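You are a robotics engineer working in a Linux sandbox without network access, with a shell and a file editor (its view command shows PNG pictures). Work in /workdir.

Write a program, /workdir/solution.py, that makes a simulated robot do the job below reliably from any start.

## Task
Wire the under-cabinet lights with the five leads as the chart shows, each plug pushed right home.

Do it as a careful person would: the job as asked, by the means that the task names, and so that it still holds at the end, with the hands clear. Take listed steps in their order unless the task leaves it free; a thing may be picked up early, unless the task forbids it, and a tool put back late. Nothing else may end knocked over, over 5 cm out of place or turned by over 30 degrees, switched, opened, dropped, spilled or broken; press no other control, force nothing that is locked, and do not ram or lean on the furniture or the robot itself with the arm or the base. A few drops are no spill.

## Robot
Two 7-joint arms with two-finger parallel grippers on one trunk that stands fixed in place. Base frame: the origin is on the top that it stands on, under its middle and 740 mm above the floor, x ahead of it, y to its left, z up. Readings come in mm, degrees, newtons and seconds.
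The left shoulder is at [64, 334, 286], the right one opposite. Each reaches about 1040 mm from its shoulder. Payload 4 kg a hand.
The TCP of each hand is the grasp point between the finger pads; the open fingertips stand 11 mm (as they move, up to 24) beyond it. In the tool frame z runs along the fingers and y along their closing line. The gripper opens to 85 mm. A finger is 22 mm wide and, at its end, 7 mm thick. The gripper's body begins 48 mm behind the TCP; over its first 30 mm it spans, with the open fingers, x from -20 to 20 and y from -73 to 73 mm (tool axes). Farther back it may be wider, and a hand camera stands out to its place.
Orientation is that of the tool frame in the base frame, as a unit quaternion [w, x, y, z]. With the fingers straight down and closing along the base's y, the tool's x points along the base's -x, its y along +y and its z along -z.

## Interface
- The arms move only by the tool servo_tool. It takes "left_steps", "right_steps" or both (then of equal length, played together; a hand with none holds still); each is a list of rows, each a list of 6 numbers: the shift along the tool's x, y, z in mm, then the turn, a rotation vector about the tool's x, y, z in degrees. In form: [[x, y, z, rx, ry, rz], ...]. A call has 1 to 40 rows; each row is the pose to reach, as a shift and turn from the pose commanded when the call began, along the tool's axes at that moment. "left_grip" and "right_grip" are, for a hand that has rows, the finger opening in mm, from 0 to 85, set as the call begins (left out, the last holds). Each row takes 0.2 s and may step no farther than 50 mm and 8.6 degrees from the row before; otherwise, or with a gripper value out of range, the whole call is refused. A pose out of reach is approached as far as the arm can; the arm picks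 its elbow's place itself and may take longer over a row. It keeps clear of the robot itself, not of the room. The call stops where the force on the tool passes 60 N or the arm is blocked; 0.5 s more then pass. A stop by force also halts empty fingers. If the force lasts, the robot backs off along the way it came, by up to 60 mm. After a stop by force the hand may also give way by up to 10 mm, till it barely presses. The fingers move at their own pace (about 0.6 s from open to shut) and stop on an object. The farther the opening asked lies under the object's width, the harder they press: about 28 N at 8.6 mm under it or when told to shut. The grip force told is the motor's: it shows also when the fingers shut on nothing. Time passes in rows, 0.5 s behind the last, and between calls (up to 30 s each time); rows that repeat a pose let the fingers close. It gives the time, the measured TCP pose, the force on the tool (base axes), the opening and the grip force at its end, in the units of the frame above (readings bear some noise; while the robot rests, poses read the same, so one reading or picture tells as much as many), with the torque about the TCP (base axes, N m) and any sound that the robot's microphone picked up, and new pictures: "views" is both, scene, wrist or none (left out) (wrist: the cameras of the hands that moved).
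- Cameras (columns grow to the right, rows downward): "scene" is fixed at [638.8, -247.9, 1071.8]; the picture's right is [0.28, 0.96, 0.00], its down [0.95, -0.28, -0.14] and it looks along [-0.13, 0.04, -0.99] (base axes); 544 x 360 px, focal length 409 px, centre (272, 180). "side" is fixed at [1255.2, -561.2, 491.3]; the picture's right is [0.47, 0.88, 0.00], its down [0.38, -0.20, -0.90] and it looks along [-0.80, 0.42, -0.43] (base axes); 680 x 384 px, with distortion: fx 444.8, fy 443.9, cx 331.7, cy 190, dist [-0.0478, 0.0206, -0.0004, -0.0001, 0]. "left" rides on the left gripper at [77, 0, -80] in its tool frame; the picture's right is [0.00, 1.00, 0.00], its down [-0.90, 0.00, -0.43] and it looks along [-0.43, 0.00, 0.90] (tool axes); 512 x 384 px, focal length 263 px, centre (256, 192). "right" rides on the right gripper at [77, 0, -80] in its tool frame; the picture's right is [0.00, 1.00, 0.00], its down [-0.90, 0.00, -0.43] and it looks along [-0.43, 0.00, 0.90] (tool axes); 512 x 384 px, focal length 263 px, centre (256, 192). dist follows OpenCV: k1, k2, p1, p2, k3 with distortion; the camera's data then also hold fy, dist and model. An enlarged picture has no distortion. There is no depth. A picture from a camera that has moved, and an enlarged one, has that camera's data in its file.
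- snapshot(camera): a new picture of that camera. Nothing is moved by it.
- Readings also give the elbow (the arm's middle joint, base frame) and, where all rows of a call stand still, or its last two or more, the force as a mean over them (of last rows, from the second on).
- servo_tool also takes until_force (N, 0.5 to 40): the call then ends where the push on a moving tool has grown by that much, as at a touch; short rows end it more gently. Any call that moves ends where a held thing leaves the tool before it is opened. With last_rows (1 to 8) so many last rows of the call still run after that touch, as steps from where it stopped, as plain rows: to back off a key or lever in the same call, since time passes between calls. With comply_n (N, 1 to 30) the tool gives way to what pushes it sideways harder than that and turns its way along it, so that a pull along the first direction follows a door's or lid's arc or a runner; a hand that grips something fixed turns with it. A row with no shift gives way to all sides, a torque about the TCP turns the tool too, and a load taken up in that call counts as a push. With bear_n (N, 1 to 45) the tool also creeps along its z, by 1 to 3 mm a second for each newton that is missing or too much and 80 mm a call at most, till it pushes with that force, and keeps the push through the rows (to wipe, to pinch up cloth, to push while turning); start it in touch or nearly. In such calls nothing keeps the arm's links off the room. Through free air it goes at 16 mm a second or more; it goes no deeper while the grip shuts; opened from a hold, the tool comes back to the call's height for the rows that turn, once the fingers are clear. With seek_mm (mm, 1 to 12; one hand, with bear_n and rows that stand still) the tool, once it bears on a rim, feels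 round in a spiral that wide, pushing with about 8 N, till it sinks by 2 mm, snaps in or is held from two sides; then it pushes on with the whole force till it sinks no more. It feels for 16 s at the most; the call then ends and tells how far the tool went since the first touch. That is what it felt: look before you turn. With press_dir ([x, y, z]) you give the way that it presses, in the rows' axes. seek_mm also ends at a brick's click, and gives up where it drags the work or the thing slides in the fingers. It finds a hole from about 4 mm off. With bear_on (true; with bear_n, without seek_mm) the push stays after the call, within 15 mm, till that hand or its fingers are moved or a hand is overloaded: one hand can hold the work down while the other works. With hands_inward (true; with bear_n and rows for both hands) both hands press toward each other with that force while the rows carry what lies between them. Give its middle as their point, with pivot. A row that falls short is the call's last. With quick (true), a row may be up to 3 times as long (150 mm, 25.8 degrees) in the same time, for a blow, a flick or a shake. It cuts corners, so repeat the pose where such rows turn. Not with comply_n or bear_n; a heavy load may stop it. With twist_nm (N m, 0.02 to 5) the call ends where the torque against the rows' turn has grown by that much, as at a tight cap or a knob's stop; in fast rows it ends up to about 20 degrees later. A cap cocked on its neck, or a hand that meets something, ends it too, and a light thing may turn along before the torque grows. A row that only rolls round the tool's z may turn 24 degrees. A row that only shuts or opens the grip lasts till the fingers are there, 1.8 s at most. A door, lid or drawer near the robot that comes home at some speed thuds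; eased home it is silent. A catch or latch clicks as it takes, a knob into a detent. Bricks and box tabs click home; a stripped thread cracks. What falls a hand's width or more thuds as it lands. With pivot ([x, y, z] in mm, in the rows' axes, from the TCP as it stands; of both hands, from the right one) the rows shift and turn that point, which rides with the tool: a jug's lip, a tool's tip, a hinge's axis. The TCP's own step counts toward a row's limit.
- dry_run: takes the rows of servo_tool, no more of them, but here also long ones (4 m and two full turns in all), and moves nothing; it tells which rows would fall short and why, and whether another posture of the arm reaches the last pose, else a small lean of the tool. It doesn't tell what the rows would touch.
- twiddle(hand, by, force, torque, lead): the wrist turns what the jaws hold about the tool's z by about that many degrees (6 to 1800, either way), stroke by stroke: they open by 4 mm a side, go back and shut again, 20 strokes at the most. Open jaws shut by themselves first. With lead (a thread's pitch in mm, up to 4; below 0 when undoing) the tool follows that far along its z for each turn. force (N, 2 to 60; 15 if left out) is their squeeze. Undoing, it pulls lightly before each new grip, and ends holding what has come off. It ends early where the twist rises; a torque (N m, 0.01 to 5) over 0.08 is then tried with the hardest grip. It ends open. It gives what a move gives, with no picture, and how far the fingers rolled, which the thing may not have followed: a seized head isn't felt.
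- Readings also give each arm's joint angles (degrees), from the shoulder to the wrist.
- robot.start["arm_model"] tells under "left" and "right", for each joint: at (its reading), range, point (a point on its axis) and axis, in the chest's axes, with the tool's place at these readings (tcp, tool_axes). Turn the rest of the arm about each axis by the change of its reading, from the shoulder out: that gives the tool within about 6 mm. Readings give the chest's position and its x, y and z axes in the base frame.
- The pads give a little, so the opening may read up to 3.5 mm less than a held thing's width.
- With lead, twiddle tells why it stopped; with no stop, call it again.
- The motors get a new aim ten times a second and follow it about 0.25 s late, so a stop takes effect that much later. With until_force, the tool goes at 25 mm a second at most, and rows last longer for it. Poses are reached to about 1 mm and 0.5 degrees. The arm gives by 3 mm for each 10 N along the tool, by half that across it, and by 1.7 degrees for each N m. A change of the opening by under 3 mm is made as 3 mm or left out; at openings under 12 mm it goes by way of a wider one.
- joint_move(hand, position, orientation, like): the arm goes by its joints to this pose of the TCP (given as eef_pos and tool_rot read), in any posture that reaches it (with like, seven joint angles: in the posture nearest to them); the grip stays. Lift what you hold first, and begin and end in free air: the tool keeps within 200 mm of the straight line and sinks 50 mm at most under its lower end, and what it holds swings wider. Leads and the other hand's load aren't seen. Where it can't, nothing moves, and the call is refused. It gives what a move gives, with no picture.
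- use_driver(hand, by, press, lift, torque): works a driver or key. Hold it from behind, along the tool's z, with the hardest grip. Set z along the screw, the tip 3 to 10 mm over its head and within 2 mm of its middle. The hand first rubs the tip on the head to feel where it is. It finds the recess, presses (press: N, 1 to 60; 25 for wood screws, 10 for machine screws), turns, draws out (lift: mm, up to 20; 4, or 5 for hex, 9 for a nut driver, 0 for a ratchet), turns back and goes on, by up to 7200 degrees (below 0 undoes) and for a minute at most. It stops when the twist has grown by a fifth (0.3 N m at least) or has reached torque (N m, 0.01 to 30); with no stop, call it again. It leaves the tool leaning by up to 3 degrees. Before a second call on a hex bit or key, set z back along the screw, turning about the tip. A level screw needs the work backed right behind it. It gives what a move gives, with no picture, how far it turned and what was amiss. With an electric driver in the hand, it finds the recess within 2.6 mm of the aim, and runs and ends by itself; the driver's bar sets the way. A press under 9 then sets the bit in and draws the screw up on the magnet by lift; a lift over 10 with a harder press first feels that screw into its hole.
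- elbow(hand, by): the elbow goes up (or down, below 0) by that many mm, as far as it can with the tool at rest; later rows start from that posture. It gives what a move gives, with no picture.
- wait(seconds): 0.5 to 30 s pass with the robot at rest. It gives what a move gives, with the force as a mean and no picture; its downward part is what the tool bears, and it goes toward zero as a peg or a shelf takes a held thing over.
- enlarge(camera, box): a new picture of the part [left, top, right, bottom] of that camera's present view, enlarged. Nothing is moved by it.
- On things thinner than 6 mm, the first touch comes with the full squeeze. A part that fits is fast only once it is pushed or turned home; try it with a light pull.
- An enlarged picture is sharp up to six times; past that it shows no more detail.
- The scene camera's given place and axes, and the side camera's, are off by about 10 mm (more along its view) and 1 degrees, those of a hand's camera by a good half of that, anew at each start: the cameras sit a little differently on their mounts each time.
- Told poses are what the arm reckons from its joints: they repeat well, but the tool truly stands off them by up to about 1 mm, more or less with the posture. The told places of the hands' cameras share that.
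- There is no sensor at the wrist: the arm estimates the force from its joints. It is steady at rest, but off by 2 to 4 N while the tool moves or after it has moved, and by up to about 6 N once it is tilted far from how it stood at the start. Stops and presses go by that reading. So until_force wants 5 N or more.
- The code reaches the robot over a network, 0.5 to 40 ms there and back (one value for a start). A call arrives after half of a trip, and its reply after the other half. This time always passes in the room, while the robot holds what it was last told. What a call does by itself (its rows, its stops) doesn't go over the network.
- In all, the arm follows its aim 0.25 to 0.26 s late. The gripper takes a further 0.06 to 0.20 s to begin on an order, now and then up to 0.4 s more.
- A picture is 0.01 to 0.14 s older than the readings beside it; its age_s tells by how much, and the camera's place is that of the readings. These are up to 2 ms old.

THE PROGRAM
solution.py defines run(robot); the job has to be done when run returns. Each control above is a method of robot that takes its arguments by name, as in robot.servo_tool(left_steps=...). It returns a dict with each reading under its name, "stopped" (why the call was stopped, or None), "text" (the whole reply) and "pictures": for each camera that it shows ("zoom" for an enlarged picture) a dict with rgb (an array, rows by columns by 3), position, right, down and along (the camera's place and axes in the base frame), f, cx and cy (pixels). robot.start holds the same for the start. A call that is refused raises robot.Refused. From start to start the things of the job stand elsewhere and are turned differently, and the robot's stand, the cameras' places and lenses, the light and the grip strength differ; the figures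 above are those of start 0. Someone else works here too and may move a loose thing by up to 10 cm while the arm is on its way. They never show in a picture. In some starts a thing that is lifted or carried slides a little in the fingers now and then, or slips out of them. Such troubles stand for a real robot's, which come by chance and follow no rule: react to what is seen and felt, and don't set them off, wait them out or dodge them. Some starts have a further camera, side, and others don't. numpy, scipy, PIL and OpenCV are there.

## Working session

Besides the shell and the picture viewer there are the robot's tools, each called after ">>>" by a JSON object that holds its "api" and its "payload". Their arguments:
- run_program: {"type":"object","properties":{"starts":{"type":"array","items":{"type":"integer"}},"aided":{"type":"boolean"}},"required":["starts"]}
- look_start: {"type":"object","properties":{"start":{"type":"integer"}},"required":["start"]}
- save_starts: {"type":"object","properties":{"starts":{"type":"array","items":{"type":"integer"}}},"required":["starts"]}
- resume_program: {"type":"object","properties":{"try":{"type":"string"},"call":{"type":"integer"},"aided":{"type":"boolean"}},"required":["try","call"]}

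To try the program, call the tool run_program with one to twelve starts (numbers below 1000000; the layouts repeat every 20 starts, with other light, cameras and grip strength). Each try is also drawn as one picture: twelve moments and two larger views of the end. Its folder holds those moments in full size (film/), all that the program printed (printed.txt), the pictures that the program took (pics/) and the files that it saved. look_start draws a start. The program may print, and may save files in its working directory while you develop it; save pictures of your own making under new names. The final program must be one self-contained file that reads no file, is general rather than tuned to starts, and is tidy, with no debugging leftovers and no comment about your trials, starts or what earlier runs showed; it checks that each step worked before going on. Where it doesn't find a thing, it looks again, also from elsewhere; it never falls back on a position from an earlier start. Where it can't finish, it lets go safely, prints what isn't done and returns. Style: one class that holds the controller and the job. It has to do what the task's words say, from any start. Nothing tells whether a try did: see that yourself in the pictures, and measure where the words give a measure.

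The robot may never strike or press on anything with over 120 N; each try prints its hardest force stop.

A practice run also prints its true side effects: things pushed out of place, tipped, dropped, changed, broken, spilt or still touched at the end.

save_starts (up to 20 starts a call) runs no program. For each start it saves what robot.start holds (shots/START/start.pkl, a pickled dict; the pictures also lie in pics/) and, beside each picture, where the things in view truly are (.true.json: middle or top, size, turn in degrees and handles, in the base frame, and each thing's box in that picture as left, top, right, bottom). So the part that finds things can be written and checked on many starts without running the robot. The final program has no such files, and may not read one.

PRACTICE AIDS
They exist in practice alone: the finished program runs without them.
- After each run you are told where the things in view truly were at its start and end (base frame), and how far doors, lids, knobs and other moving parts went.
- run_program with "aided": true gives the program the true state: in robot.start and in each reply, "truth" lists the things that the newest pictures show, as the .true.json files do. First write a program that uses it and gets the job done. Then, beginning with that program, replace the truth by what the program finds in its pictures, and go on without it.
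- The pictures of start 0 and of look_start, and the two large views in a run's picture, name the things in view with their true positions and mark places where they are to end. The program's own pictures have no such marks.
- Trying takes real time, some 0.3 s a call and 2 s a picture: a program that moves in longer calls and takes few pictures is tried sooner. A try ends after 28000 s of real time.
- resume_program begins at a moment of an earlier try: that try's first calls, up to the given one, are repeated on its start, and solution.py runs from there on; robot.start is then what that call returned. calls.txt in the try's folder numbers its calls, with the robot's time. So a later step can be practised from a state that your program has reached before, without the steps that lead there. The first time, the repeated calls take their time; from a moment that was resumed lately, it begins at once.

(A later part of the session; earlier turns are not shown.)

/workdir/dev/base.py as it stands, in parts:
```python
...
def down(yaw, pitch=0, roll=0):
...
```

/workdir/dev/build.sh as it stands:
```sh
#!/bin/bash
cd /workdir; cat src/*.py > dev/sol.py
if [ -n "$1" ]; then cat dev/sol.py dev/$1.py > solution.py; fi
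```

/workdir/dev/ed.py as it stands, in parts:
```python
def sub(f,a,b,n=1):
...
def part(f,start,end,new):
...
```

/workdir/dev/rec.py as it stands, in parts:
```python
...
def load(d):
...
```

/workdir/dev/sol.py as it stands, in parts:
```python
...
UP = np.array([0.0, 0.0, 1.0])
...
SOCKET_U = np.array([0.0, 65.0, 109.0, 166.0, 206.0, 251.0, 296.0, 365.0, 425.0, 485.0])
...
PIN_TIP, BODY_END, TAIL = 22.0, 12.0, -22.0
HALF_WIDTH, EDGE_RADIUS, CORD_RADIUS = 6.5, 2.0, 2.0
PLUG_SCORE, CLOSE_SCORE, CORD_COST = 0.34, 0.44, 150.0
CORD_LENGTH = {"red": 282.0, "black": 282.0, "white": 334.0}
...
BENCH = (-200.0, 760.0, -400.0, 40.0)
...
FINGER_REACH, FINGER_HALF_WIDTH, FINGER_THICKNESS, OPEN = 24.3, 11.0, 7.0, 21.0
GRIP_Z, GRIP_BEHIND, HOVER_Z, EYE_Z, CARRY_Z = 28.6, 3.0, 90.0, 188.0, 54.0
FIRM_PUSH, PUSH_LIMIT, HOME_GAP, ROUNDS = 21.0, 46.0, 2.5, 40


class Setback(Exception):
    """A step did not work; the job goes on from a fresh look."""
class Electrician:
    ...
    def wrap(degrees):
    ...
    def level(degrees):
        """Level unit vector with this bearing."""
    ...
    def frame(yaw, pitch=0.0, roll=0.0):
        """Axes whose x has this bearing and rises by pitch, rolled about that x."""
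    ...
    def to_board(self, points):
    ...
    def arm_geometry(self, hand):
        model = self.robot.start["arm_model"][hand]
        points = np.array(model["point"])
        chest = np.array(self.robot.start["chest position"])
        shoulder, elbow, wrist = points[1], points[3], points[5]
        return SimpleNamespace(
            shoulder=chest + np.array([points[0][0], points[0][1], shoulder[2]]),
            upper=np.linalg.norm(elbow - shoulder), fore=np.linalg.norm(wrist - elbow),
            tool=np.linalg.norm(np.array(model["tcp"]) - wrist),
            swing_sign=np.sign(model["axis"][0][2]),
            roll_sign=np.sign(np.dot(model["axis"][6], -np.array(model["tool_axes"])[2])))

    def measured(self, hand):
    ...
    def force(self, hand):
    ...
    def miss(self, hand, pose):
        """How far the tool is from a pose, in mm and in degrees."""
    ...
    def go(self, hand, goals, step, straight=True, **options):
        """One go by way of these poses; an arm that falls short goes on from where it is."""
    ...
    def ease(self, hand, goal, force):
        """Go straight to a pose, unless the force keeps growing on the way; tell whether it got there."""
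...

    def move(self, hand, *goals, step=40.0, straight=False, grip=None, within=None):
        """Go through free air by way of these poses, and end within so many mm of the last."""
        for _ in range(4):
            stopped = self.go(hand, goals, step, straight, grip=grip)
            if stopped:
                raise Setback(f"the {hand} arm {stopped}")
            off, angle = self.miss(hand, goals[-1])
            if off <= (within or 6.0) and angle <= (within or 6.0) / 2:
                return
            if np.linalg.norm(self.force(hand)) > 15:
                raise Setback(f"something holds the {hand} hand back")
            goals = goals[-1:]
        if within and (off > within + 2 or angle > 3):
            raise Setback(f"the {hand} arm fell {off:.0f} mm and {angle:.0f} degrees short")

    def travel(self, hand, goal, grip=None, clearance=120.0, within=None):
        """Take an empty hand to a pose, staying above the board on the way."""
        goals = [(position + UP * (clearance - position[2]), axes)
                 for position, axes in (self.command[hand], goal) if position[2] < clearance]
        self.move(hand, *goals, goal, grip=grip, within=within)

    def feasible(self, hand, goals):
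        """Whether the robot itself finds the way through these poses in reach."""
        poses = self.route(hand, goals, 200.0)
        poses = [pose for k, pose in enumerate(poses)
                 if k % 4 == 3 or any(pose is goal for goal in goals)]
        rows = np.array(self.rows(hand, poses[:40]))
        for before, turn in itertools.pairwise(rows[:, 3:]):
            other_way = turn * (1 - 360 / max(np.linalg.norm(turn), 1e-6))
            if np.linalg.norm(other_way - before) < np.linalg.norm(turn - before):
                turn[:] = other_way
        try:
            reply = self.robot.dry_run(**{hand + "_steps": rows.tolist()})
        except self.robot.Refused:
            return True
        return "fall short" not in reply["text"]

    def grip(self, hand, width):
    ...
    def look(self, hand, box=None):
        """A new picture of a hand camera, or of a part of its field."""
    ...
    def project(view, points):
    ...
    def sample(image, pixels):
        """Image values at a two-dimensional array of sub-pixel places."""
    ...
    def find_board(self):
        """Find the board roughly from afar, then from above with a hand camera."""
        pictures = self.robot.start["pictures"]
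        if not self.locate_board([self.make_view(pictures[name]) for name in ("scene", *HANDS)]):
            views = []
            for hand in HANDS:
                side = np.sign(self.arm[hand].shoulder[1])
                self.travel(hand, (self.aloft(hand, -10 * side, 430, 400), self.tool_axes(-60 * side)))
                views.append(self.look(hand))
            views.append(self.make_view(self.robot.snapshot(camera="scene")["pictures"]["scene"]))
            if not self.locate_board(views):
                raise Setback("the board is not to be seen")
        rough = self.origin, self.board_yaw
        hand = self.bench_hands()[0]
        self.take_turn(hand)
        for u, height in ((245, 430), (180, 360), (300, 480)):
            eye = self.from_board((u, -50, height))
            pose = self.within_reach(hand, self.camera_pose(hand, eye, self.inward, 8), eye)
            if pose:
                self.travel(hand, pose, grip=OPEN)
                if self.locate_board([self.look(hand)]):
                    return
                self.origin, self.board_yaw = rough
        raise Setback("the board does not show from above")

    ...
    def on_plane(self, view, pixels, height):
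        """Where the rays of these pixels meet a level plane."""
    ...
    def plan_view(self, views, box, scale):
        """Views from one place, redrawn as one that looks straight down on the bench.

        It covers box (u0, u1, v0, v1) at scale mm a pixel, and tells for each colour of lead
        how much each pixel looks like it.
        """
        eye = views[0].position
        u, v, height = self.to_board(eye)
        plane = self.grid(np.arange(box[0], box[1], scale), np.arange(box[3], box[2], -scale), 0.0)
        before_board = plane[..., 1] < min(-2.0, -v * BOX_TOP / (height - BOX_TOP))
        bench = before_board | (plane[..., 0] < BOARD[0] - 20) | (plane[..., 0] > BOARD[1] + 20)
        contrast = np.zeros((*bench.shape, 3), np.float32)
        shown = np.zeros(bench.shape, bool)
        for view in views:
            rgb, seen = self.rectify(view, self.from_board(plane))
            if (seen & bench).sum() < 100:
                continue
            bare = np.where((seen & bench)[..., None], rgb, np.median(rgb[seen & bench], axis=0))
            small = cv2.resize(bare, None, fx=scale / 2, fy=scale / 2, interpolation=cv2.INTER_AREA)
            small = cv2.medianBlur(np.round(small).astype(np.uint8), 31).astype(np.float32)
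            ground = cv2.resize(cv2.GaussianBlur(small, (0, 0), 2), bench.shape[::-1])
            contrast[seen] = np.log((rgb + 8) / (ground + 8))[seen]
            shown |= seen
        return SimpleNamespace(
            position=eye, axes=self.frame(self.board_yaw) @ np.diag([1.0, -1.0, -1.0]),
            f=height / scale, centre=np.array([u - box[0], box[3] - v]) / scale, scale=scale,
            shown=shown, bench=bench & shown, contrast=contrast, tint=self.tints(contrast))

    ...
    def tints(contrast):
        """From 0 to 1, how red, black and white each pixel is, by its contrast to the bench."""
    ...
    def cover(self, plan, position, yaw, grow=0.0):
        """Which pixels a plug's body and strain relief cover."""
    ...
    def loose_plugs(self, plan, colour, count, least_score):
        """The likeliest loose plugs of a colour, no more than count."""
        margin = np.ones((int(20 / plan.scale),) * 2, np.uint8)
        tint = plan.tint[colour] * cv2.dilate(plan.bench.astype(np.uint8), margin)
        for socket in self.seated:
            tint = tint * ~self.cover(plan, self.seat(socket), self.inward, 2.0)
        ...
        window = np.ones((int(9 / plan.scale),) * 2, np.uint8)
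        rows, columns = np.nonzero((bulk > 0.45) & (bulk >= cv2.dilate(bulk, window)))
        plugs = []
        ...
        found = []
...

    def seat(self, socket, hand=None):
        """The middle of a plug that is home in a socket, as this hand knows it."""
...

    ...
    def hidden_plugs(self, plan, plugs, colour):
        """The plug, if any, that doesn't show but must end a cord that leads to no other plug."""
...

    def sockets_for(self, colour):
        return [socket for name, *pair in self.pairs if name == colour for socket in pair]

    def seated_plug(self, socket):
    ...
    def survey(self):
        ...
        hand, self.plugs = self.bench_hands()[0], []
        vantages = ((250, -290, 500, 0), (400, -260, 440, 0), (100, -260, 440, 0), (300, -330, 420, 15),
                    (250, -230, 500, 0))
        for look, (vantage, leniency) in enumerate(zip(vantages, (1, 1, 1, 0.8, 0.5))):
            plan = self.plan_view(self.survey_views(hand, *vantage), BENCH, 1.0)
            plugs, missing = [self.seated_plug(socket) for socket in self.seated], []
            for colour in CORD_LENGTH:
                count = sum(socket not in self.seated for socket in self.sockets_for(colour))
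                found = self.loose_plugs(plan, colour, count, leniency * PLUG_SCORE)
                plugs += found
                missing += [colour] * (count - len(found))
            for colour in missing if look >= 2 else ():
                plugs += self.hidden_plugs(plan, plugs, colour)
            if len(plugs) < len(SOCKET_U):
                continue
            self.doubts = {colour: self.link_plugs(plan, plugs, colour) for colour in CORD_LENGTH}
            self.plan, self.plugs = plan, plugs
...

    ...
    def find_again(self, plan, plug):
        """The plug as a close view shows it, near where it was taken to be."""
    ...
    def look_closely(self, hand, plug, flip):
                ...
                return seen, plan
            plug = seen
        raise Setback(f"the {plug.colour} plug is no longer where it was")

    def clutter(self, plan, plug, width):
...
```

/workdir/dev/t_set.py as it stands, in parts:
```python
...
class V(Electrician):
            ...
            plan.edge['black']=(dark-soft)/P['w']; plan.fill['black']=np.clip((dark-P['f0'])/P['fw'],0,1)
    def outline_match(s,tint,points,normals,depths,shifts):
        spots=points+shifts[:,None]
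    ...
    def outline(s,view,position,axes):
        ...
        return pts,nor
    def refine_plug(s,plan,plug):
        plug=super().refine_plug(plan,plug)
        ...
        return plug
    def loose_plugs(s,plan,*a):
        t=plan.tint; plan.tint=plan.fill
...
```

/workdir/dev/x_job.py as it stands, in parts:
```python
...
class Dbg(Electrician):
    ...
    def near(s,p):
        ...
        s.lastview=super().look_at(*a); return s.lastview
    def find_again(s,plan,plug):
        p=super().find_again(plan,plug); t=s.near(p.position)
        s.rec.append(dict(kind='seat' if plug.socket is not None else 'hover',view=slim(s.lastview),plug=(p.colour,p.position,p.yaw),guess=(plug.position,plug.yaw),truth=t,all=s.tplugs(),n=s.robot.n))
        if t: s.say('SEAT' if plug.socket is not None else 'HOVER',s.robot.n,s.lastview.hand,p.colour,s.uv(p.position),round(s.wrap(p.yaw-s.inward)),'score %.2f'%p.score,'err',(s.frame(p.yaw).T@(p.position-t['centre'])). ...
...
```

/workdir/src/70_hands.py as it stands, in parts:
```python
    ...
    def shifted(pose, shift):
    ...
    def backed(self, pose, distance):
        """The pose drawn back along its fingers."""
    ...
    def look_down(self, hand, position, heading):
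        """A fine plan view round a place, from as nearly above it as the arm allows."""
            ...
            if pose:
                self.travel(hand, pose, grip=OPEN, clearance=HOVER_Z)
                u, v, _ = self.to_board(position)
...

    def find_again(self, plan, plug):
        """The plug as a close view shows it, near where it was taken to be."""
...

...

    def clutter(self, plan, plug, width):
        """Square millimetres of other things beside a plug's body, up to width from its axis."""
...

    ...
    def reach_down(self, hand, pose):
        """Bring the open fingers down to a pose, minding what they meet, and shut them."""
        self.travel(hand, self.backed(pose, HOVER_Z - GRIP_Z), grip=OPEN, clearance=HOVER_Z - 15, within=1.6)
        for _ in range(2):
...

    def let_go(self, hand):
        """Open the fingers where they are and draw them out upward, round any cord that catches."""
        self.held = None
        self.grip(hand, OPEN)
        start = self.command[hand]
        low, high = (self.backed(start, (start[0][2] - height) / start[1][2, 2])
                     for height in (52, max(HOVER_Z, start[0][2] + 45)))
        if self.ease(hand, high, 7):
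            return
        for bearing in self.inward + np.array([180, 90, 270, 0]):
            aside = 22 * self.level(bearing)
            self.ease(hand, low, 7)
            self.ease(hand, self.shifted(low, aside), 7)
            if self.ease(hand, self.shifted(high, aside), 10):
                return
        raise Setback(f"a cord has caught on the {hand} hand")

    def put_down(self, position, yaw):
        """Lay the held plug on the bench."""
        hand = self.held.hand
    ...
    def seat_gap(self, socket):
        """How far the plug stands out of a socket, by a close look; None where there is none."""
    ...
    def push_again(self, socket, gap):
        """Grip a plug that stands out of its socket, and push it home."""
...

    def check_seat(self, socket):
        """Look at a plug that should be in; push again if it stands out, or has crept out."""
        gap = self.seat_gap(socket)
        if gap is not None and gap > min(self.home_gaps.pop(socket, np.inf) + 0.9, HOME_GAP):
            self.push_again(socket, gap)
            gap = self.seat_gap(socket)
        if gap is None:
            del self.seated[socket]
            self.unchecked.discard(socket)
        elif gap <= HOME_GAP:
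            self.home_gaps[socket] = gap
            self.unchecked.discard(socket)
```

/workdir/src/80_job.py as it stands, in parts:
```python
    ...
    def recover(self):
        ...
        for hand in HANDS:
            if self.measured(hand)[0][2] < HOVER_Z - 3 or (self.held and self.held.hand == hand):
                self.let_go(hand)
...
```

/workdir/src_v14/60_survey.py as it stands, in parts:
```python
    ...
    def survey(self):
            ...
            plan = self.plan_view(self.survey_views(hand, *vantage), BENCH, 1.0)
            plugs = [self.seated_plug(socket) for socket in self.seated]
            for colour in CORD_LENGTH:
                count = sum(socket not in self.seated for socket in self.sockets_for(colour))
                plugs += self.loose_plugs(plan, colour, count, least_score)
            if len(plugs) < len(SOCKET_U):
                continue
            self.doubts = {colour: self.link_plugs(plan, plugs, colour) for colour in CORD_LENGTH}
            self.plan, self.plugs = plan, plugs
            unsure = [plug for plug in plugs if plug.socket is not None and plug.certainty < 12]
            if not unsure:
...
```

```bash
cd /workdir && cp -r src src_v20 && PYTHONPATH=dev python3 - <<'EOF'
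from ed import *
sub('50_plugs','''        return SimpleNamespace(
            position=eye, axes''','''        dark = np.clip(-contrast.max(axis=2), 0, 1.2)
        return SimpleNamespace(
            position=eye, axes''')
sub('50_plugs','''            shown=shown, bench=bench & shown, contrast=contrast, tint=self.tints(contrast))''','''            shown=shown, bench=bench & shown, tint=self.tints(contrast),
            dark_edges=(dark - cv2.GaussianBlur(dark, (0, 0), 4 / scale)) / 0.2)''')
part('50_plugs','    def outline_match(','    def refine_plug(','''    def top_face(self, view, position, axes):
        """Pixels round a plug's flat top, and their inward normals."""
        half = np.array([BODY_END, HALF_WIDTH]) - 1.8
        sides = [((share * (half[0] - 1), sign * half[1], HALF_WIDTH), (0, -sign, 0))
                 for sign in (-1, 1) for share in np.linspace(-1, 1, 20)]
        ends = [((sign * half[0], share * (half[1] - 1), HALF_WIDTH), (-sign, 0, 0))
                for sign in (-1, 1) for share in np.linspace(-1, 1, 10)]
        points, normals = np.array(sides + ends).transpose(1, 0, 2) @ axes.T
        pixels = self.project(view, position + points)
        return pixels, self.project(view, position + points + 0.7 * normals) - pixels

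    def outline_match(self, plan, colour, position, axes, depths, shifts):
        """For each shift: how well a plug's colour fills its outline and ends there, 1 at best.

        Close by, a black plug is told from its shadow by its sharp, dark rim round a lighter top.
        """
        image, (points, normals) = plan.tint[colour], self.outline(plan, position, axes)
        if colour == "black" and plan.scale < 0.5:
            image = plan.dark_edges
            points, normals = map(np.vstack, zip((points, normals), self.top_face(plan, position, axes)))
        spots = points + shifts[:, None]
        steps = [self.sample(image, spots - depth * normals) - self.sample(image, spots + depth * normals)
                 for depth in depths]
        return np.clip(steps, -1, 1).mean(axis=(0, 2))

    def fit_plug(self, plan, colour, position, yaws, reach, depths=(0.5, 1.0, 1.8)):
        """The best place of a lying plug among these yaws and within reach mm of a position."""
        offsets = np.linspace(-reach, reach, 13)
        offsets = np.array(list(itertools.product(offsets, offsets, [0.0])))
        shifts = self.project(plan, position + offsets) - self.project(plan, position)
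        best = SimpleNamespace(score=-np.inf)
        for yaw in yaws:
            scores = self.outline_match(plan, colour, position, self.frame(yaw), depths, shifts)
            if scores.max() > best.score:
                best = SimpleNamespace(colour=colour, position=position + offsets[scores.argmax()],
                                       yaw=float(yaw), score=float(scores.max()), socket=None)
        return best

''')
part('50_plugs','    def loose_plugs(','    def seat(','''    def loose_plugs(self, plan, colour, known, least_score):
        """The likeliest plugs of a colour besides the known ones, no more than are missing."""
        count = self.missing(known).count(colour)
        margin = np.ones((int(20 / plan.scale),) * 2, np.uint8)
        tint = plan.tint[colour] * cv2.dilate(plan.bench.astype(np.uint8), margin)
        for plug in known:
            tint = tint * ~self.cover(plan, plug.position, plug.yaw, 2.0)
        bulk = cv2.GaussianBlur(tint, (0, 0), 4.0 / plan.scale)
        window = np.ones((int(9 / plan.scale),) * 2, np.uint8)
        rows, columns = np.nonzero((bulk > 0.3) & (bulk >= cv2.dilate(bulk, window)))
        plugs = []
        for k in np.argsort(-bulk[rows, columns])[:3 * count + 8]:
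            position = self.on_plane(plan, np.array([columns[k], rows[k]]), HALF_WIDTH)[0]
            plug = self.fit_plug(plan, colour, position, range(0, 360, 12), 7.0, (1.2, 2.4))
            plugs.append(self.refine_plug(plan, plug))
        found = []
        for plug in sorted(plugs, key=lambda plug: -plug.score):
            if plug.score > least_score and all(
                    np.linalg.norm((plug.position - other.position)[:2]) > 11 for other in known + found):
                found.append(plug)
        return found[:count]

''')
sub('60_survey','''    def sockets_for(self, colour):
        return [socket for name, *pair in self.pairs if name == colour for socket in pair]
''','''    def missing(self, plugs):
        """The colour of each plug that there must be besides these."""
        wanted = collections.Counter(2 * [colour for colour, *_ in self.pairs])
        return list((wanted - collections.Counter(plug.colour for plug in plugs)).elements())
''')
sub('60_survey','''            plugs, missing = [self.seated_plug(socket) for socket in self.seated], []
            for colour in CORD_LENGTH:
                count = sum(socket not in self.seated for socket in self.sockets_for(colour))
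                found = self.loose_plugs(plan, colour, count, leniency * PLUG_SCORE)
                plugs += found
                missing += [colour] * (count - len(found))
            for colour in missing if look >= 2 else ():
                plugs += self.hidden_plugs(plan, plugs, colour)
            if len(plugs) < len(SOCKET_U):
                continue
''','''            plugs = [self.seated_plug(socket) for socket in self.seated]
            for colour in 2 * ("red", "white", "black"):
                if colour in self.missing(plugs):
                    plugs += self.loose_plugs(plan, colour, plugs, leniency * PLUG_SCORE)
            for colour in self.missing(plugs) if look >= 2 else ():
                plugs += self.hidden_plugs(plan, plugs, colour)
            if self.missing(plugs):
                continue
''')
EOF
cat dev/ed.py; grep -n "sockets_for\|\.contrast" src/*.py; dev/build.sh
cat > dev/t_sur.py <<'EOF'
from rec import *
from multiprocessing import Pool
def one(a):
    E,R=load(a); rows=[]
    for r in R:
        if r['kind']=='survey' and r.get('truth'):
            T=[t for t in r['truth'] if 'plug' in t['name']]
            if len(T)<10: continue
            E.seated=r['seated']; plan=E.plan_view(r['views'],BENCH,1.0)
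            plugs=[E.seated_plug(k) for k in E.seated]
            for c in 2*("red","white","black"):
                if c in E.missing(plugs): plugs+=E.loose_plugs(plan,c,plugs,PLUG_SCORE)
            hit=lambda p,t: p.colour in t['name'] and np.linalg.norm((p.position-t['centre'])[:2])<8 and abs(E.wrap(p.yaw-t['yaw']-90))<25
            F=[p for p in plugs if p.socket is None]
            bad=[(p.colour,round(p.score,2),E.to_board(p.position)[:2].round().tolist(),round(min(np.linalg.norm(p.position-t['centre']) for t in T))) for p in F if not any(hit(p,t) for t in T)]
            rows.append((a,r['n'],E.missing(plugs),bad))
    return rows
if __name__=='__main__':
    rows=sum(Pool(2).map(one,[d[5:] for p in sys.argv[1:] for d in sorted(glob.glob(p))],1),[])
    print(len(rows))
    for r in rows:
        if r[2] or r[3]: print(*r)
EOF
time python3 dev/t_sur.py 'runs/017*' 'runs/018*' 'runs/020*'
```

```text
def sub(f,a,b,n=1):
    f='/workdir/src/'+f; s=open(f).read(); assert s.count(a)>=1,(f,a); open(f,'w').write(s.replace(a,b,n))
def part(f,start,end,new):
    f='/workdir/src/'+f; s=open(f).read(); a=s.index(start); b=s.index(end,a) if end else len(s); open(f,'w').write(s[:a]+new+s[b:])
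src/60_survey.py:21:    def sockets_for(self, colour):
src/60_survey.py:37:                count = sum(socket not in self.seated for socket in self.sockets_for(colour))Traceback (most recent call last):
  File "<stdin>", line 2, in <module>
  File "/workdir/dev/ed.py", line 2, in sub
    f='/workdir/src/'+f; s=open(f).read(); assert s.count(a)>=1,(f,a); open(f,'w').write(s.replace(a,b,n))
                           ~~~~^^^
FileNotFoundError: [Errno 2] No such file or directory: '/workdir/src/50_plugs'
multiprocessing.pool.RemoteTraceback: 
"""
Traceback (most recent call last):
  File "/workdir/dev/t_sur.py", line 12, in one
    if c in E.missing(plugs): plugs+=E.loose_plugs(plan,c,plugs,PLUG_SCORE)
            ^^^^^^^^^
AttributeError: 'Electrician' object has no attribute 'missing'
"""

The above exception was the direct cause of the following exception:

Traceback (most recent call last):
  File "/workdir/dev/t_sur.py", line 19, in <module>
    rows=sum(Pool(2).map(one,[d[5:] for p in sys.argv[1:] for d in sorted(glob.glob(p))],1),[])
             ~~~~~~~~~~~^^^^^^^^^^^^^^^^^^^^^^^^^^^^^^^^^^^^^^^^^^^^^^^^^^^^^^^^^^^^^^^^^^^
AttributeError: 'Electrician' object has no attribute 'missing'

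real	0m4.405s
user	0m5.599s
sys	0m2.564s
```

```bash
cd /workdir && cat > dev/ed.py <<'EOF'
def _p(f): return '/workdir/src/'+f+('' if f.endswith('.py') else '.py')
def sub(f,a,b,n=1):
    f=_p(f); s=open(f).read(); assert s.count(a)>=1,(f,a); open(f,'w').write(s.replace(a,b,n))
def part(f,start,end,new):
    f=_p(f); s=open(f).read(); a=s.index(start); b=s.index(end,a) if end else len(s); open(f,'w').write(s[:a]+new+s[b:])
EOF
PYTHONPATH=dev python3 - <<'EOF'
from ed import *
sub('50_plugs','''        return SimpleNamespace(
            position=eye, axes''','''        dark = np.clip(-contrast.max(axis=2), 0, 1.2)
        return SimpleNamespace(
            position=eye, axes''')
sub('50_plugs','''            shown=shown, bench=bench & shown, contrast=contrast, tint=self.tints(contrast))''','''            shown=shown, bench=bench & shown, tint=self.tints(contrast),
            dark_edges=(dark - cv2.GaussianBlur(dark, (0, 0), 4 / scale)) / 0.2)''')
part('50_plugs','    def outline_match(','    def refine_plug(','''    def top_face(self, view, position, axes):
        """Pixels round a plug's flat top, and their inward normals."""
        half = np.array([BODY_END, HALF_WIDTH]) - 1.8
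        sides = [((share * (half[0] - 1), sign * half[1], HALF_WIDTH), (0, -sign, 0))
                 for sign in (-1, 1) for share in np.linspace(-1, 1, 20)]
        ends = [((sign * half[0], share * (half[1] - 1), HALF_WIDTH), (-sign, 0, 0))
                for sign in (-1, 1) for share in np.linspace(-1, 1, 10)]
        points, normals = np.array(sides + ends).transpose(1, 0, 2) @ axes.T
        pixels = self.project(view, position + points)
        return pixels, self.project(view, position + points + 0.7 * normals) - pixels

    def outline_match(self, plan, colour, position, axes, depths, shifts):
        """For each shift: how well a plug's colour fills its outline and ends there, 1 at best.

        Close by, a black plug is told from its shadow by its sharp, dark rim round a lighter top.
        """
        image, (points, normals) = plan.tint[colour], self.outline(plan, position, axes)
        if colour == "black" and plan.scale < 0.5:
            image = plan.dark_edges
            points, normals = map(np.vstack, zip((points, normals), self.top_face(plan, position, axes)))
        spots = points + shifts[:, None]
        steps = [self.sample(image, spots - depth * normals) - self.sample(image, spots + depth * normals)
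                 for depth in depths]
        return np.clip(steps, -1, 1).mean(axis=(0, 2))

    def fit_plug(self, plan, colour, position, yaws, reach, depths=(0.5, 1.0, 1.8)):
        """The best place of a lying plug among these yaws and within reach mm of a position."""
        offsets = np.linspace(-reach, reach, 13)
        offsets = np.array(list(itertools.product(offsets, offsets, [0.0])))
        shifts = self.project(plan, position + offsets) - self.project(plan, position)
        best = SimpleNamespace(score=-np.inf)
        for yaw in yaws:
            scores = self.outline_match(plan, colour, position, self.frame(yaw), depths, shifts)
            if scores.max() > best.score:
                best = SimpleNamespace(colour=colour, position=position + offsets[scores.argmax()],
                                       yaw=float(yaw), score=float(scores.max()), socket=None)
        return best

''')
part('50_plugs','    def loose_plugs(','    def seat(','''    def loose_plugs(self, plan, colour, known, least_score):
        """The likeliest plugs of a colour besides the known ones, no more than are missing."""
        count = self.missing(known).count(colour)
        margin = np.ones((int(20 / plan.scale),) * 2, np.uint8)
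        tint = plan.tint[colour] * cv2.dilate(plan.bench.astype(np.uint8), margin)
        for plug in known:
            tint = tint * ~self.cover(plan, plug.position, plug.yaw, 2.0)
        bulk = cv2.GaussianBlur(tint, (0, 0), 4.0 / plan.scale)
        window = np.ones((int(9 / plan.scale),) * 2, np.uint8)
        rows, columns = np.nonzero((bulk > 0.3) & (bulk >= cv2.dilate(bulk, window)))
        plugs = []
        for k in np.argsort(-bulk[rows, columns])[:3 * count + 8]:
            position = self.on_plane(plan, np.array([columns[k], rows[k]]), HALF_WIDTH)[0]
            plug = self.fit_plug(plan, colour, position, range(0, 360, 12), 7.0, (1.2, 2.4))
            plugs.append(self.refine_plug(plan, plug))
        found = []
        for plug in sorted(plugs, key=lambda plug: -plug.score):
            if plug.score > least_score and all(
                    np.linalg.norm(plug.position - other.position) > 11 for other in known + found):
                found.append(plug)
        return found[:count]

''')
sub('60_survey','''    def sockets_for(self, colour):
        return [socket for name, *pair in self.pairs if name == colour for socket in pair]
''','''    def missing(self, plugs):
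        """The colour of each plug that there must be besides these."""
        wanted = collections.Counter(2 * [colour for colour, *_ in self.pairs])
        return list((wanted - collections.Counter(plug.colour for plug in plugs)).elements())
''')
sub('60_survey','''            plugs, missing = [self.seated_plug(socket) for socket in self.seated], []
            for colour in CORD_LENGTH:
                count = sum(socket not in self.seated for socket in self.sockets_for(colour))
                found = self.loose_plugs(plan, colour, count, leniency * PLUG_SCORE)
                plugs += found
                missing += [colour] * (count - len(found))
            for colour in missing if look >= 2 else ():
                plugs += self.hidden_plugs(plan, plugs, colour)
            if len(plugs) < len(SOCKET_U):
                continue
''','''            plugs = [self.seated_plug(socket) for socket in self.seated]
            for colour in 2 * ("red", "white", "black"):
                if colour in self.missing(plugs):
                    plugs += self.loose_plugs(plan, colour, plugs, leniency * PLUG_SCORE)
            for colour in self.missing(plugs) if look >= 2 else ():
                plugs += self.hidden_plugs(plan, plugs, colour)
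            if self.missing(plugs):
                continue
''')
EOF
grep -n "sockets_for\|\.contrast" src/*.py; dev/build.sh; time python3 dev/t_sur.py 'runs/017*' 'runs/018*' 'runs/020*'
```

```text
305
020_start53 150 [] [('black', 0.4, [230.0, -220.0], 120)]
020_start53 158 ['red'] [('black', 0.39, [269.0, -227.0], 123)]
020_start53 166 ['white', 'white'] [('black', 0.35, [229.0, -220.0], 121)]
020_start53 174 ['red', 'red', 'white'] [('black', 0.4, [268.0, -228.0], 123)]
020_start53 182 [] [('black', 0.37, [270.0, -187.0], 83)]
020_start53 193 [] [('black', 0.4, [230.0, -220.0], 121)]
020_start53 201 ['red'] [('black', 0.36, [271.0, -189.0], 85)]
020_start53 209 ['white', 'white'] [('black', 0.37, [230.0, -222.0], 123)]
020_start53 217 ['red', 'red', 'white'] [('black', 0.38, [231.0, -222.0], 122)]
020_start53 225 [] [('black', 0.4, [230.0, -222.0], 122)]
020_start53 236 [] [('black', 0.41, [230.0, -218.0], 119)]
020_start53 244 ['red'] [('black', 0.37, [269.0, -227.0], 122)]
020_start53 252 ['white', 'white'] []
020_start53 260 ['red', 'red', 'white'] []
020_start53 268 [] [('black', 0.4, [268.0, -227.0], 123)]
020_start53 306 [] [('black', 0.39, [222.0, -203.0], 114)]
020_start53 314 ['red'] [('black', 0.36, [268.0, -189.0], 88)]
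020_start53 322 ['white', 'white'] []
020_start53 330 ['red', 'red'] []
020_start53 338 [] [('black', 0.38, [222.0, -199.0], 110)]
020_start53 374 [] [('black', 0.38, [266.0, -195.0], 94)]
020_start53 382 ['red'] [('black', 0.37, [261.0, -217.0], 117)]
020_start53 390 ['white', 'white'] []
020_start53 398 ['red'] []
020_start53 439 [] [('black', 0.4, [259.0, -219.0], 119)]
020_start53 447 [] [('black', 0.35, [268.0, -191.0], 89)]
020_start53 455 ['white', 'white'] []
020_start53 502 [] [('black', 0.39, [259.0, -219.0], 119), ('black', 0.38, [267.0, -192.0], 91)]
020_start53 515 [] [('black', 0.38, [266.0, -199.0], 98), ('black', 0.37, [222.0, -201.0], 112)]
020_start53 523 [] [('black', 0.53, [270.0, -87.0], 11), ('black', 0.37, [256.0, -97.0], 12)]
real	2m58.152s
user	5m42.991s
sys	0m5.492s
```

```bash
cd /workdir && PYTHONPATH=dev python3 - <<'EOF'
from ed import *
sub('50_plugs','(bulk > 0.3)','(bulk > 0.45)')
EOF
dev/build.sh; time python3 dev/t_sur.py 'runs/020_start53' 'runs/020_start54' | grep -v "\['\(red\|white\)'[^]]*\] \[\]"
PYTHONPATH=dev python3 - <<'EOF'
from ed import *
sub('50_plugs','''        if colour == "black" and plan.scale < 0.5:
            image = plan.dark_edges
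''','''        image = plan.dark_edges if colour == "black" else image
        if colour == "black" and plan.scale < 0.5:
''')
EOF
dev/build.sh; time python3 dev/t_sur.py 'runs/020_start53' 'runs/020_start54' | grep -v "\['\(red\|white\)'[^]]*\] \[\]"
```

```text
53
020_start53 502 [] [('black', 0.37, [259.0, -98.0], 13), ('black', 0.35, [279.0, -95.0], 8)]
020_start53 515 ['black'] [('black', 0.36, [259.0, -98.0], 13)]
020_start53 523 [] [('black', 0.53, [270.0, -87.0], 11), ('black', 0.37, [256.0, -97.0], 12)]
53
020_start53 150 [] [('black', 0.58, [263.0, -104.0], 1)]
020_start53 158 ['red'] [('black', 0.37, [264.0, -113.0], 8)]
020_start53 166 ['white', 'white'] [('black', 0.39, [252.0, -90.0], 9)]
020_start53 174 ['red', 'red', 'white'] [('black', 0.45, [263.0, -105.0], 1)]
020_start53 182 [] [('black', 0.42, [249.0, -98.0], 2), ('black', 0.58, [263.0, -104.0], 1)]
020_start53 193 [] [('black', 0.61, [264.0, -103.0], 1), ('black', 0.42, [249.0, -97.0], 2)]
020_start53 201 ['red'] [('black', 0.43, [263.0, -103.0], 2)]
020_start53 209 ['white', 'white'] [('black', 0.36, [255.0, -96.0], 7), ('black', 0.45, [265.0, -109.0], 4)]
020_start53 217 ['red', 'red', 'white'] [('black', 0.44, [264.0, -105.0], 1)]
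020_start53 225 [] [('black', 0.58, [264.0, -104.0], 1)]
020_start53 236 [] [('black', 0.54, [264.0, -105.0], 1)]
020_start53 244 ['red'] [('black', 0.43, [263.0, -105.0], 1)]
020_start53 252 ['white', 'white'] [('black', 0.36, [255.0, -96.0], 7), ('black', 0.54, [264.0, -105.0], 1)]
020_start53 260 ['red', 'red', 'white'] [('black', 0.42, [264.0, -118.0], 14)]
020_start53 268 [] [('black', 0.42, [264.0, -120.0], 16), ('black', 0.42, [250.0, -98.0], 2)]
020_start53 314 ['red'] [('black', 0.51, [272.0, -95.0], 7)]
020_start53 322 ['white', 'white'] [('black', 0.63, [274.0, -102.0], 1)]
020_start53 330 ['red', 'red'] [('black', 0.39, [269.0, -107.0], 8)]
020_start53 338 [] [('black', 0.54, [273.0, -96.0], 6)]
020_start53 382 ['red'] [('black', 0.5, [273.0, -95.0], 7)]
020_start53 390 ['white', 'white'] [('black', 0.61, [274.0, -102.0], 1), ('black', 0.44, [257.0, -96.0], 12)]
020_start53 398 ['red'] [('black', 0.41, [273.0, -110.0], 9)]
020_start53 447 [] [('black', 0.54, [273.0, -95.0], 7)]
020_start53 455 ['white', 'white'] [('black', 0.61, [273.0, -102.0], 1)]
020_start53 463 [] [('black', 0.47, [274.0, -113.0], 12)]
020_start53 502 [] [('black', 0.47, [258.0, -95.0], 10), ('black', 0.46, [277.0, -114.0], 13)]
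020_start53 515 [] [('black', 0.46, [277.0, -114.0], 13), ('black', 0.46, [261.0, -99.0], 13)]
020_start53 523 [] [('black', 0.62, [271.0, -87.0], 11)]
020_start53 565 [] [('black', 0.4, [269.0, -107.0], 8)]
real	0m28.139s
user	0m34.668s
sys	0m2.007s

real	0m27.540s
user	0m33.993s
sys	0m1.548s
```

```bash
cd /workdir && PYTHONPATH=dev python3 - <<'EOF'
from ed import *
sub('50_plugs','''        image = plan.dark_edges if colour == "black" else image
        if colour == "black" and plan.scale < 0.5:
''','''        if colour == "black" and plan.scale < 0.5:
            image = plan.dark_edges
''')
sub('60_survey','''        vantages = ((250, -290, 500, 0), (400, -260, 440, 0), (100, -260, 440, 0), (300, -330, 420, 15),
                    (250, -230, 500, 0))
''','''        du, dv, _ = 45 * min(self.tries["misled"], 1) * self.level(137 * self.tries["misled"])
        vantages = ((250 + du, -290 + dv / 2, 500, 0), (400, -260, 440, 0), (100, -260, 440, 0),
                    (300, -330, 420, 15), (250, -230, 500, 0))
''')
sub('70_hands','''            plug = seen
        raise Setback''','''            plug = seen
        self.tries["misled"] += 1
        raise Setback''')
EOF
dev/build.sh; python3 dev/t_hov.py 'runs/020_start*'; cat > dev/t_neg.py <<'EOF'
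from rec import *
from multiprocessing import Pool
def one(a):
    E,R=load(a); rows=[]
    for r in R:
        if r['kind'] not in('hover','seat') or r['truth'] is None: continue
        P,y=r['guess']; u,v,_=E.to_board(P); plan=E.plan_view([r['view']],(u-70,u+70,v-70,v+70),.33)
        if r['kind']=='seat':
            for k in range(10):
                s=E.seat(k)
                if abs(SOCKET_U[k]-u)<50 and min(np.linalg.norm(s-t['centre']) for t in r['all'])>25:
                    for c in CORD_LENGTH: rows.append(('empty',c,E.find_again(plan,NS(colour=c,position=s-3*E.level(E.inward),yaw=E.inward)).score))
        elif r['plug'][0]=='black':
            Q=P-45*E.level(y); rows.append(('cord','black',E.find_again(plan,NS(colour='black',position=Q,yaw=y)).score))
            rows.append(('flip','black',E.find_again(plan,NS(colour='black',position=P,yaw=y+180)).score))
        else: rows.append(('flip',r['plug'][0],E.find_again(plan,NS(colour=r['plug'][0],position=P,yaw=y+180)).score))
    return rows
if __name__=='__main__':
    rows=sum(Pool(2).map(one,[d[5:] for d in sorted(glob.glob(sys.argv[1]))]),[])
    for k in sorted({r[:2] for r in rows}): x=[r[2] for r in rows if r[:2]==k]; print(k,len(x),np.percentile(x,[50,90,100]).round(2))
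EOF
python3 dev/t_neg.py 'runs/020_start*'
```

```text
hover red [0.95 0.96 0.97]
hover black [0.63 0.64 0.88]
hover white [0.64 0.81 0.93]
seat red [0.92 0.93 0.95]
seat black [0.91 0.91 0.94]
seat white [0.58 0.73 0.88]
start53 402 hover red 0.55 5.3 7 90
start53 506 hover black 0.34 3.6 7 90
start56 453 seat white 0.58 1.1 33 90
('cord', 'black') 25 [0.25 0.29 0.31]
('empty', 'black') 36 [0.11 0.15 0.23]
('empty', 'red') 36 [0. 0. 0.]
('empty', 'white') 36 [0.   0.   0.01]
('flip', 'black') 25 [0.65 0.69 0.72]
('flip', 'red') 19 [0.6  0.61 0.61]
('flip', 'white') 54 [0.59 0.61 0.61]
```

```bash
cd /workdir && PYTHONPATH=dev python3 - <<'EOF'
from ed import *
sub('00_head','''GRIP_Z, GRIP_BEHIND, HOVER_Z, EYE_Z, CARRY_Z = 28.6, 3.0, 90.0, 188.0, 54.0
FIRM_PUSH, PUSH_LIMIT, HOME_GAP, ROUNDS = 21.0, 46.0, 2.5, 40
''','''GRIP_Z, GRIP_BEHIND = 28.6, 3.0

# Heights: of a carried plug, of the hand over a plug, of a hand clear of all cords, of a close look.
CARRY_Z, HOVER_Z, CLEAR_Z, EYE_Z = 54.0, 90.0, 165.0, 188.0

# Pushing home, and the gaps that a plug may seem to leave: at first sight, and when pushed again.
FIRM_PUSH, PUSH_LIMIT = 21.0, 46.0
HOME_GAP, PUSHED_GAP, CREEP = 3.0, 4.5, 1.0

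ROUNDS = 60
''')
part('20_arm','    def move(','    def feasible(','''    def move(self, hand, *goals, step=40.0, straight=False, grip=None, within=None):
        """Go through free air by way of these poses, and end within so many mm of the last."""
        way_back = [*goals[-2::-1], self.command[hand]]
        for _ in range(4):
            stopped = self.go(hand, goals, step, straight, grip=grip)
            if stopped:
                raise Setback(f"the {hand} arm {stopped}")
            if np.linalg.norm(self.force(hand)) > 15:
                self.go(hand, way_back, step, straight)
                raise Setback(f"something holds the {hand} hand back")
            off, angle = self.miss(hand, goals[-1])
            if off <= (within or 6.0) and angle <= (within or 6.0) / 2:
                return
            goals = goals[-1:]
        if within and (off > within + 2 or angle > 3):
            raise Setback(f"the {hand} arm fell {off:.0f} mm and {angle:.0f} degrees short")

    def travel(self, hand, goal, grip=None, clearance=CLEAR_Z, within=None):
        """Take an empty hand to a pose: straight up, across above the board and the cords, and down."""
        goals = [(position + UP * (clearance - position[2]), axes)
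                 for position, axes in (self.command[hand], goal) if position[2] < clearance - 3]
        self.move(hand, *goals, goal, grip=grip, within=within)

''')
sub('70_hands','self.travel(hand, pose, grip=OPEN, clearance=HOVER_Z)','self.travel(hand, pose, grip=OPEN)')
sub('70_hands','grip=OPEN, clearance=HOVER_Z - 15, within=1.6)','grip=OPEN, within=1.6)')
part('70_hands','    def find_again(','    def clutter(','''    def find_again(self, plan, plug, turned=0.0):
        """The plug as a close view shows it, near where it was taken to be."""
        seen, yaws = plug, plug.yaw + turned + np.arange(-16, 17, 8)
        for _ in range(2):
            seen = self.fit_plug(plan, plug.colour, seen.position, yaws, 9.0, (1.2, 2.4))
        return self.refine_plug(plan, seen)

    def look_closely(self, hand, plug, flip):
        """Hover over a plug and find it exactly: returns it and the view."""
        for _ in range(2):
            plan = self.look_down(hand, plug.position, plug.yaw + 180 * flip)
            seen = self.find_again(plan, plug)
            if seen.score < max(CLOSE_SCORE, self.find_again(plan, plug, 180).score):
                break
            if np.linalg.norm(seen.position - plug.position) < 12:
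                return seen, plan
            plug = seen
        self.tries["misled"] += 1
        raise Setback(f"the {plug.colour} plug does not lie as it seemed to")

''')
part('70_hands','    def let_go(','    def put_down(','''    def let_go(self, hand):
        """Open the fingers where they are and draw them out upward, round any cord that catches."""
        self.held = None
        self.grip(hand, OPEN)
        start = self.command[hand]
        low, out = (self.backed(start, (start[0][2] - height) / start[1][2, 2])
                    for height in (52, max(HOVER_Z, start[0][2])))
        high = self.shifted(out, UP * max(0, CLEAR_Z - out[0][2]))
        if self.ease(hand, out, 7) and self.ease(hand, high, 7):
            return
        for bearing in self.inward + np.array([180, 90, 270, 0]):
            aside = 22 * self.level(bearing)
            self.ease(hand, low, 7)
            self.ease(hand, self.shifted(low, aside), 7)
            if all(self.ease(hand, self.shifted(pose, aside), 10) for pose in (out, high)):
                return
        raise Setback(f"a cord has caught on the {hand} hand")

''')
part('70_hands','    def check_seat(',None,'''    def check_seat(self, socket):
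        """Look at a plug that should be in; push again if it stands out, or has crept out."""
        gap = self.seat_gap(socket)
        limit = self.home_gaps.pop(socket, HOME_GAP - CREEP) + CREEP
        if gap is not None and gap > limit:
            self.push_again(socket, gap)
            gap, limit = self.seat_gap(socket), PUSHED_GAP
        if gap is None:
            del self.seated[socket]
            self.unchecked.discard(socket)
        elif gap <= limit:
            self.home_gaps[socket] = gap
            self.unchecked.discard(socket)

''')
sub('80_job','if self.measured(hand)[0][2] < HOVER_Z - 3 or','if self.measured(hand)[0][2] < CLEAR_Z - 30 or')
EOF
grep -n "def let_go" -A3 src/70_hands.py | head -3; tail -c 200 src/70_hands.py | cat -A | tail -3; tail -c 100 src/75_room.py | cat -A | tail -2; head -2 src/75_room.py src/80_job.py
```

```text
175:    def let_go(self, hand):
176-        """Open the fingers where they are and draw them out upward, round any cord that catches."""
177-        self.held = None
            self.home_gaps[socket] = gap$
            self.unchecked.discard(socket)$
$
            return True$
        return False$
==> src/75_room.py <==
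    # ------------------------------------------------------------------ making room


==> src/80_job.py <==
    # ------------------------------------------------------------------ what to do next
```

```bash
cd /workdir && echo >> src/75_room.py && python3 - <<'EOF'
s=open('dev/x_job.py').read()
s=s.replace('''    def find_again(s,plan,plug):
        p=super().find_again(plan,plug); t=s.near(p.position)
''','''    def find_again(s,plan,plug,turned=0):
        p=super().find_again(plan,plug,turned); t=s.near(p.position)
        if turned: return p
''')
open('dev/x_job.py','w').write(s)
EOF
dev/build.sh x_job && python3 -c "import ast;ast.parse(open('solution.py').read())" && cat dev/anom.py
```

```text
import sys,glob,re,numpy as np
for d in sorted(glob.glob('runs/'+sys.argv[1])):
    print('==',d); L=open(d+'/log.txt').read().split('\n'); last=None; ctx=''
    for l in L:
        show=False; w=l.split()
        if l.startswith('HAND'):
            v=np.array(re.search(r'\[(.*?)\]',l).group(1).split(),float)
            show=abs(v[0])>2.5 or abs(v[1])>1.8 or abs(v[2])>1.6 or abs(float(w[-3])-90)>2 or abs(float(w[-5]))>2
        elif l.startswith('SURVEY'): show='False' in l or int(w[8])<12 or w[3]!='1' or int(w[-1])>7
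        elif l.startswith(('SEEK','SETBACK','PUT','NOTE','TUG')): show=True
        elif l.startswith('PUSH'): show=w[1]!='True' or int(w[3])>14
        elif l.startswith('GAP'): show=w[2]=='None' or abs(float(w[2]))>1.8
        elif l.startswith('HOVER'):
            v=np.array(re.search(r'err \[(.*?)\]',l).group(1).split(),float); show=np.abs(v).max()>2.3 or int(w[-2])>10
        elif l.startswith('PICK'): ctx=l[:-7] if l.endswith('most 0') else l
        elif l.startswith('INSERT'): ctx+=' > '+w[1]
        elif '#' in l: show=('heard' in l and 'snap' not in l) or ('stopped' in l and ') F' not in l)
        if show:
            if ctx!=last and not l.startswith(('SURVEY','GAP','TUG')): print(' ',ctx); last=ctx
            print('     ',l[:170] if '#' not in l else l[:12]+l[l.find("['"):][:160])
```

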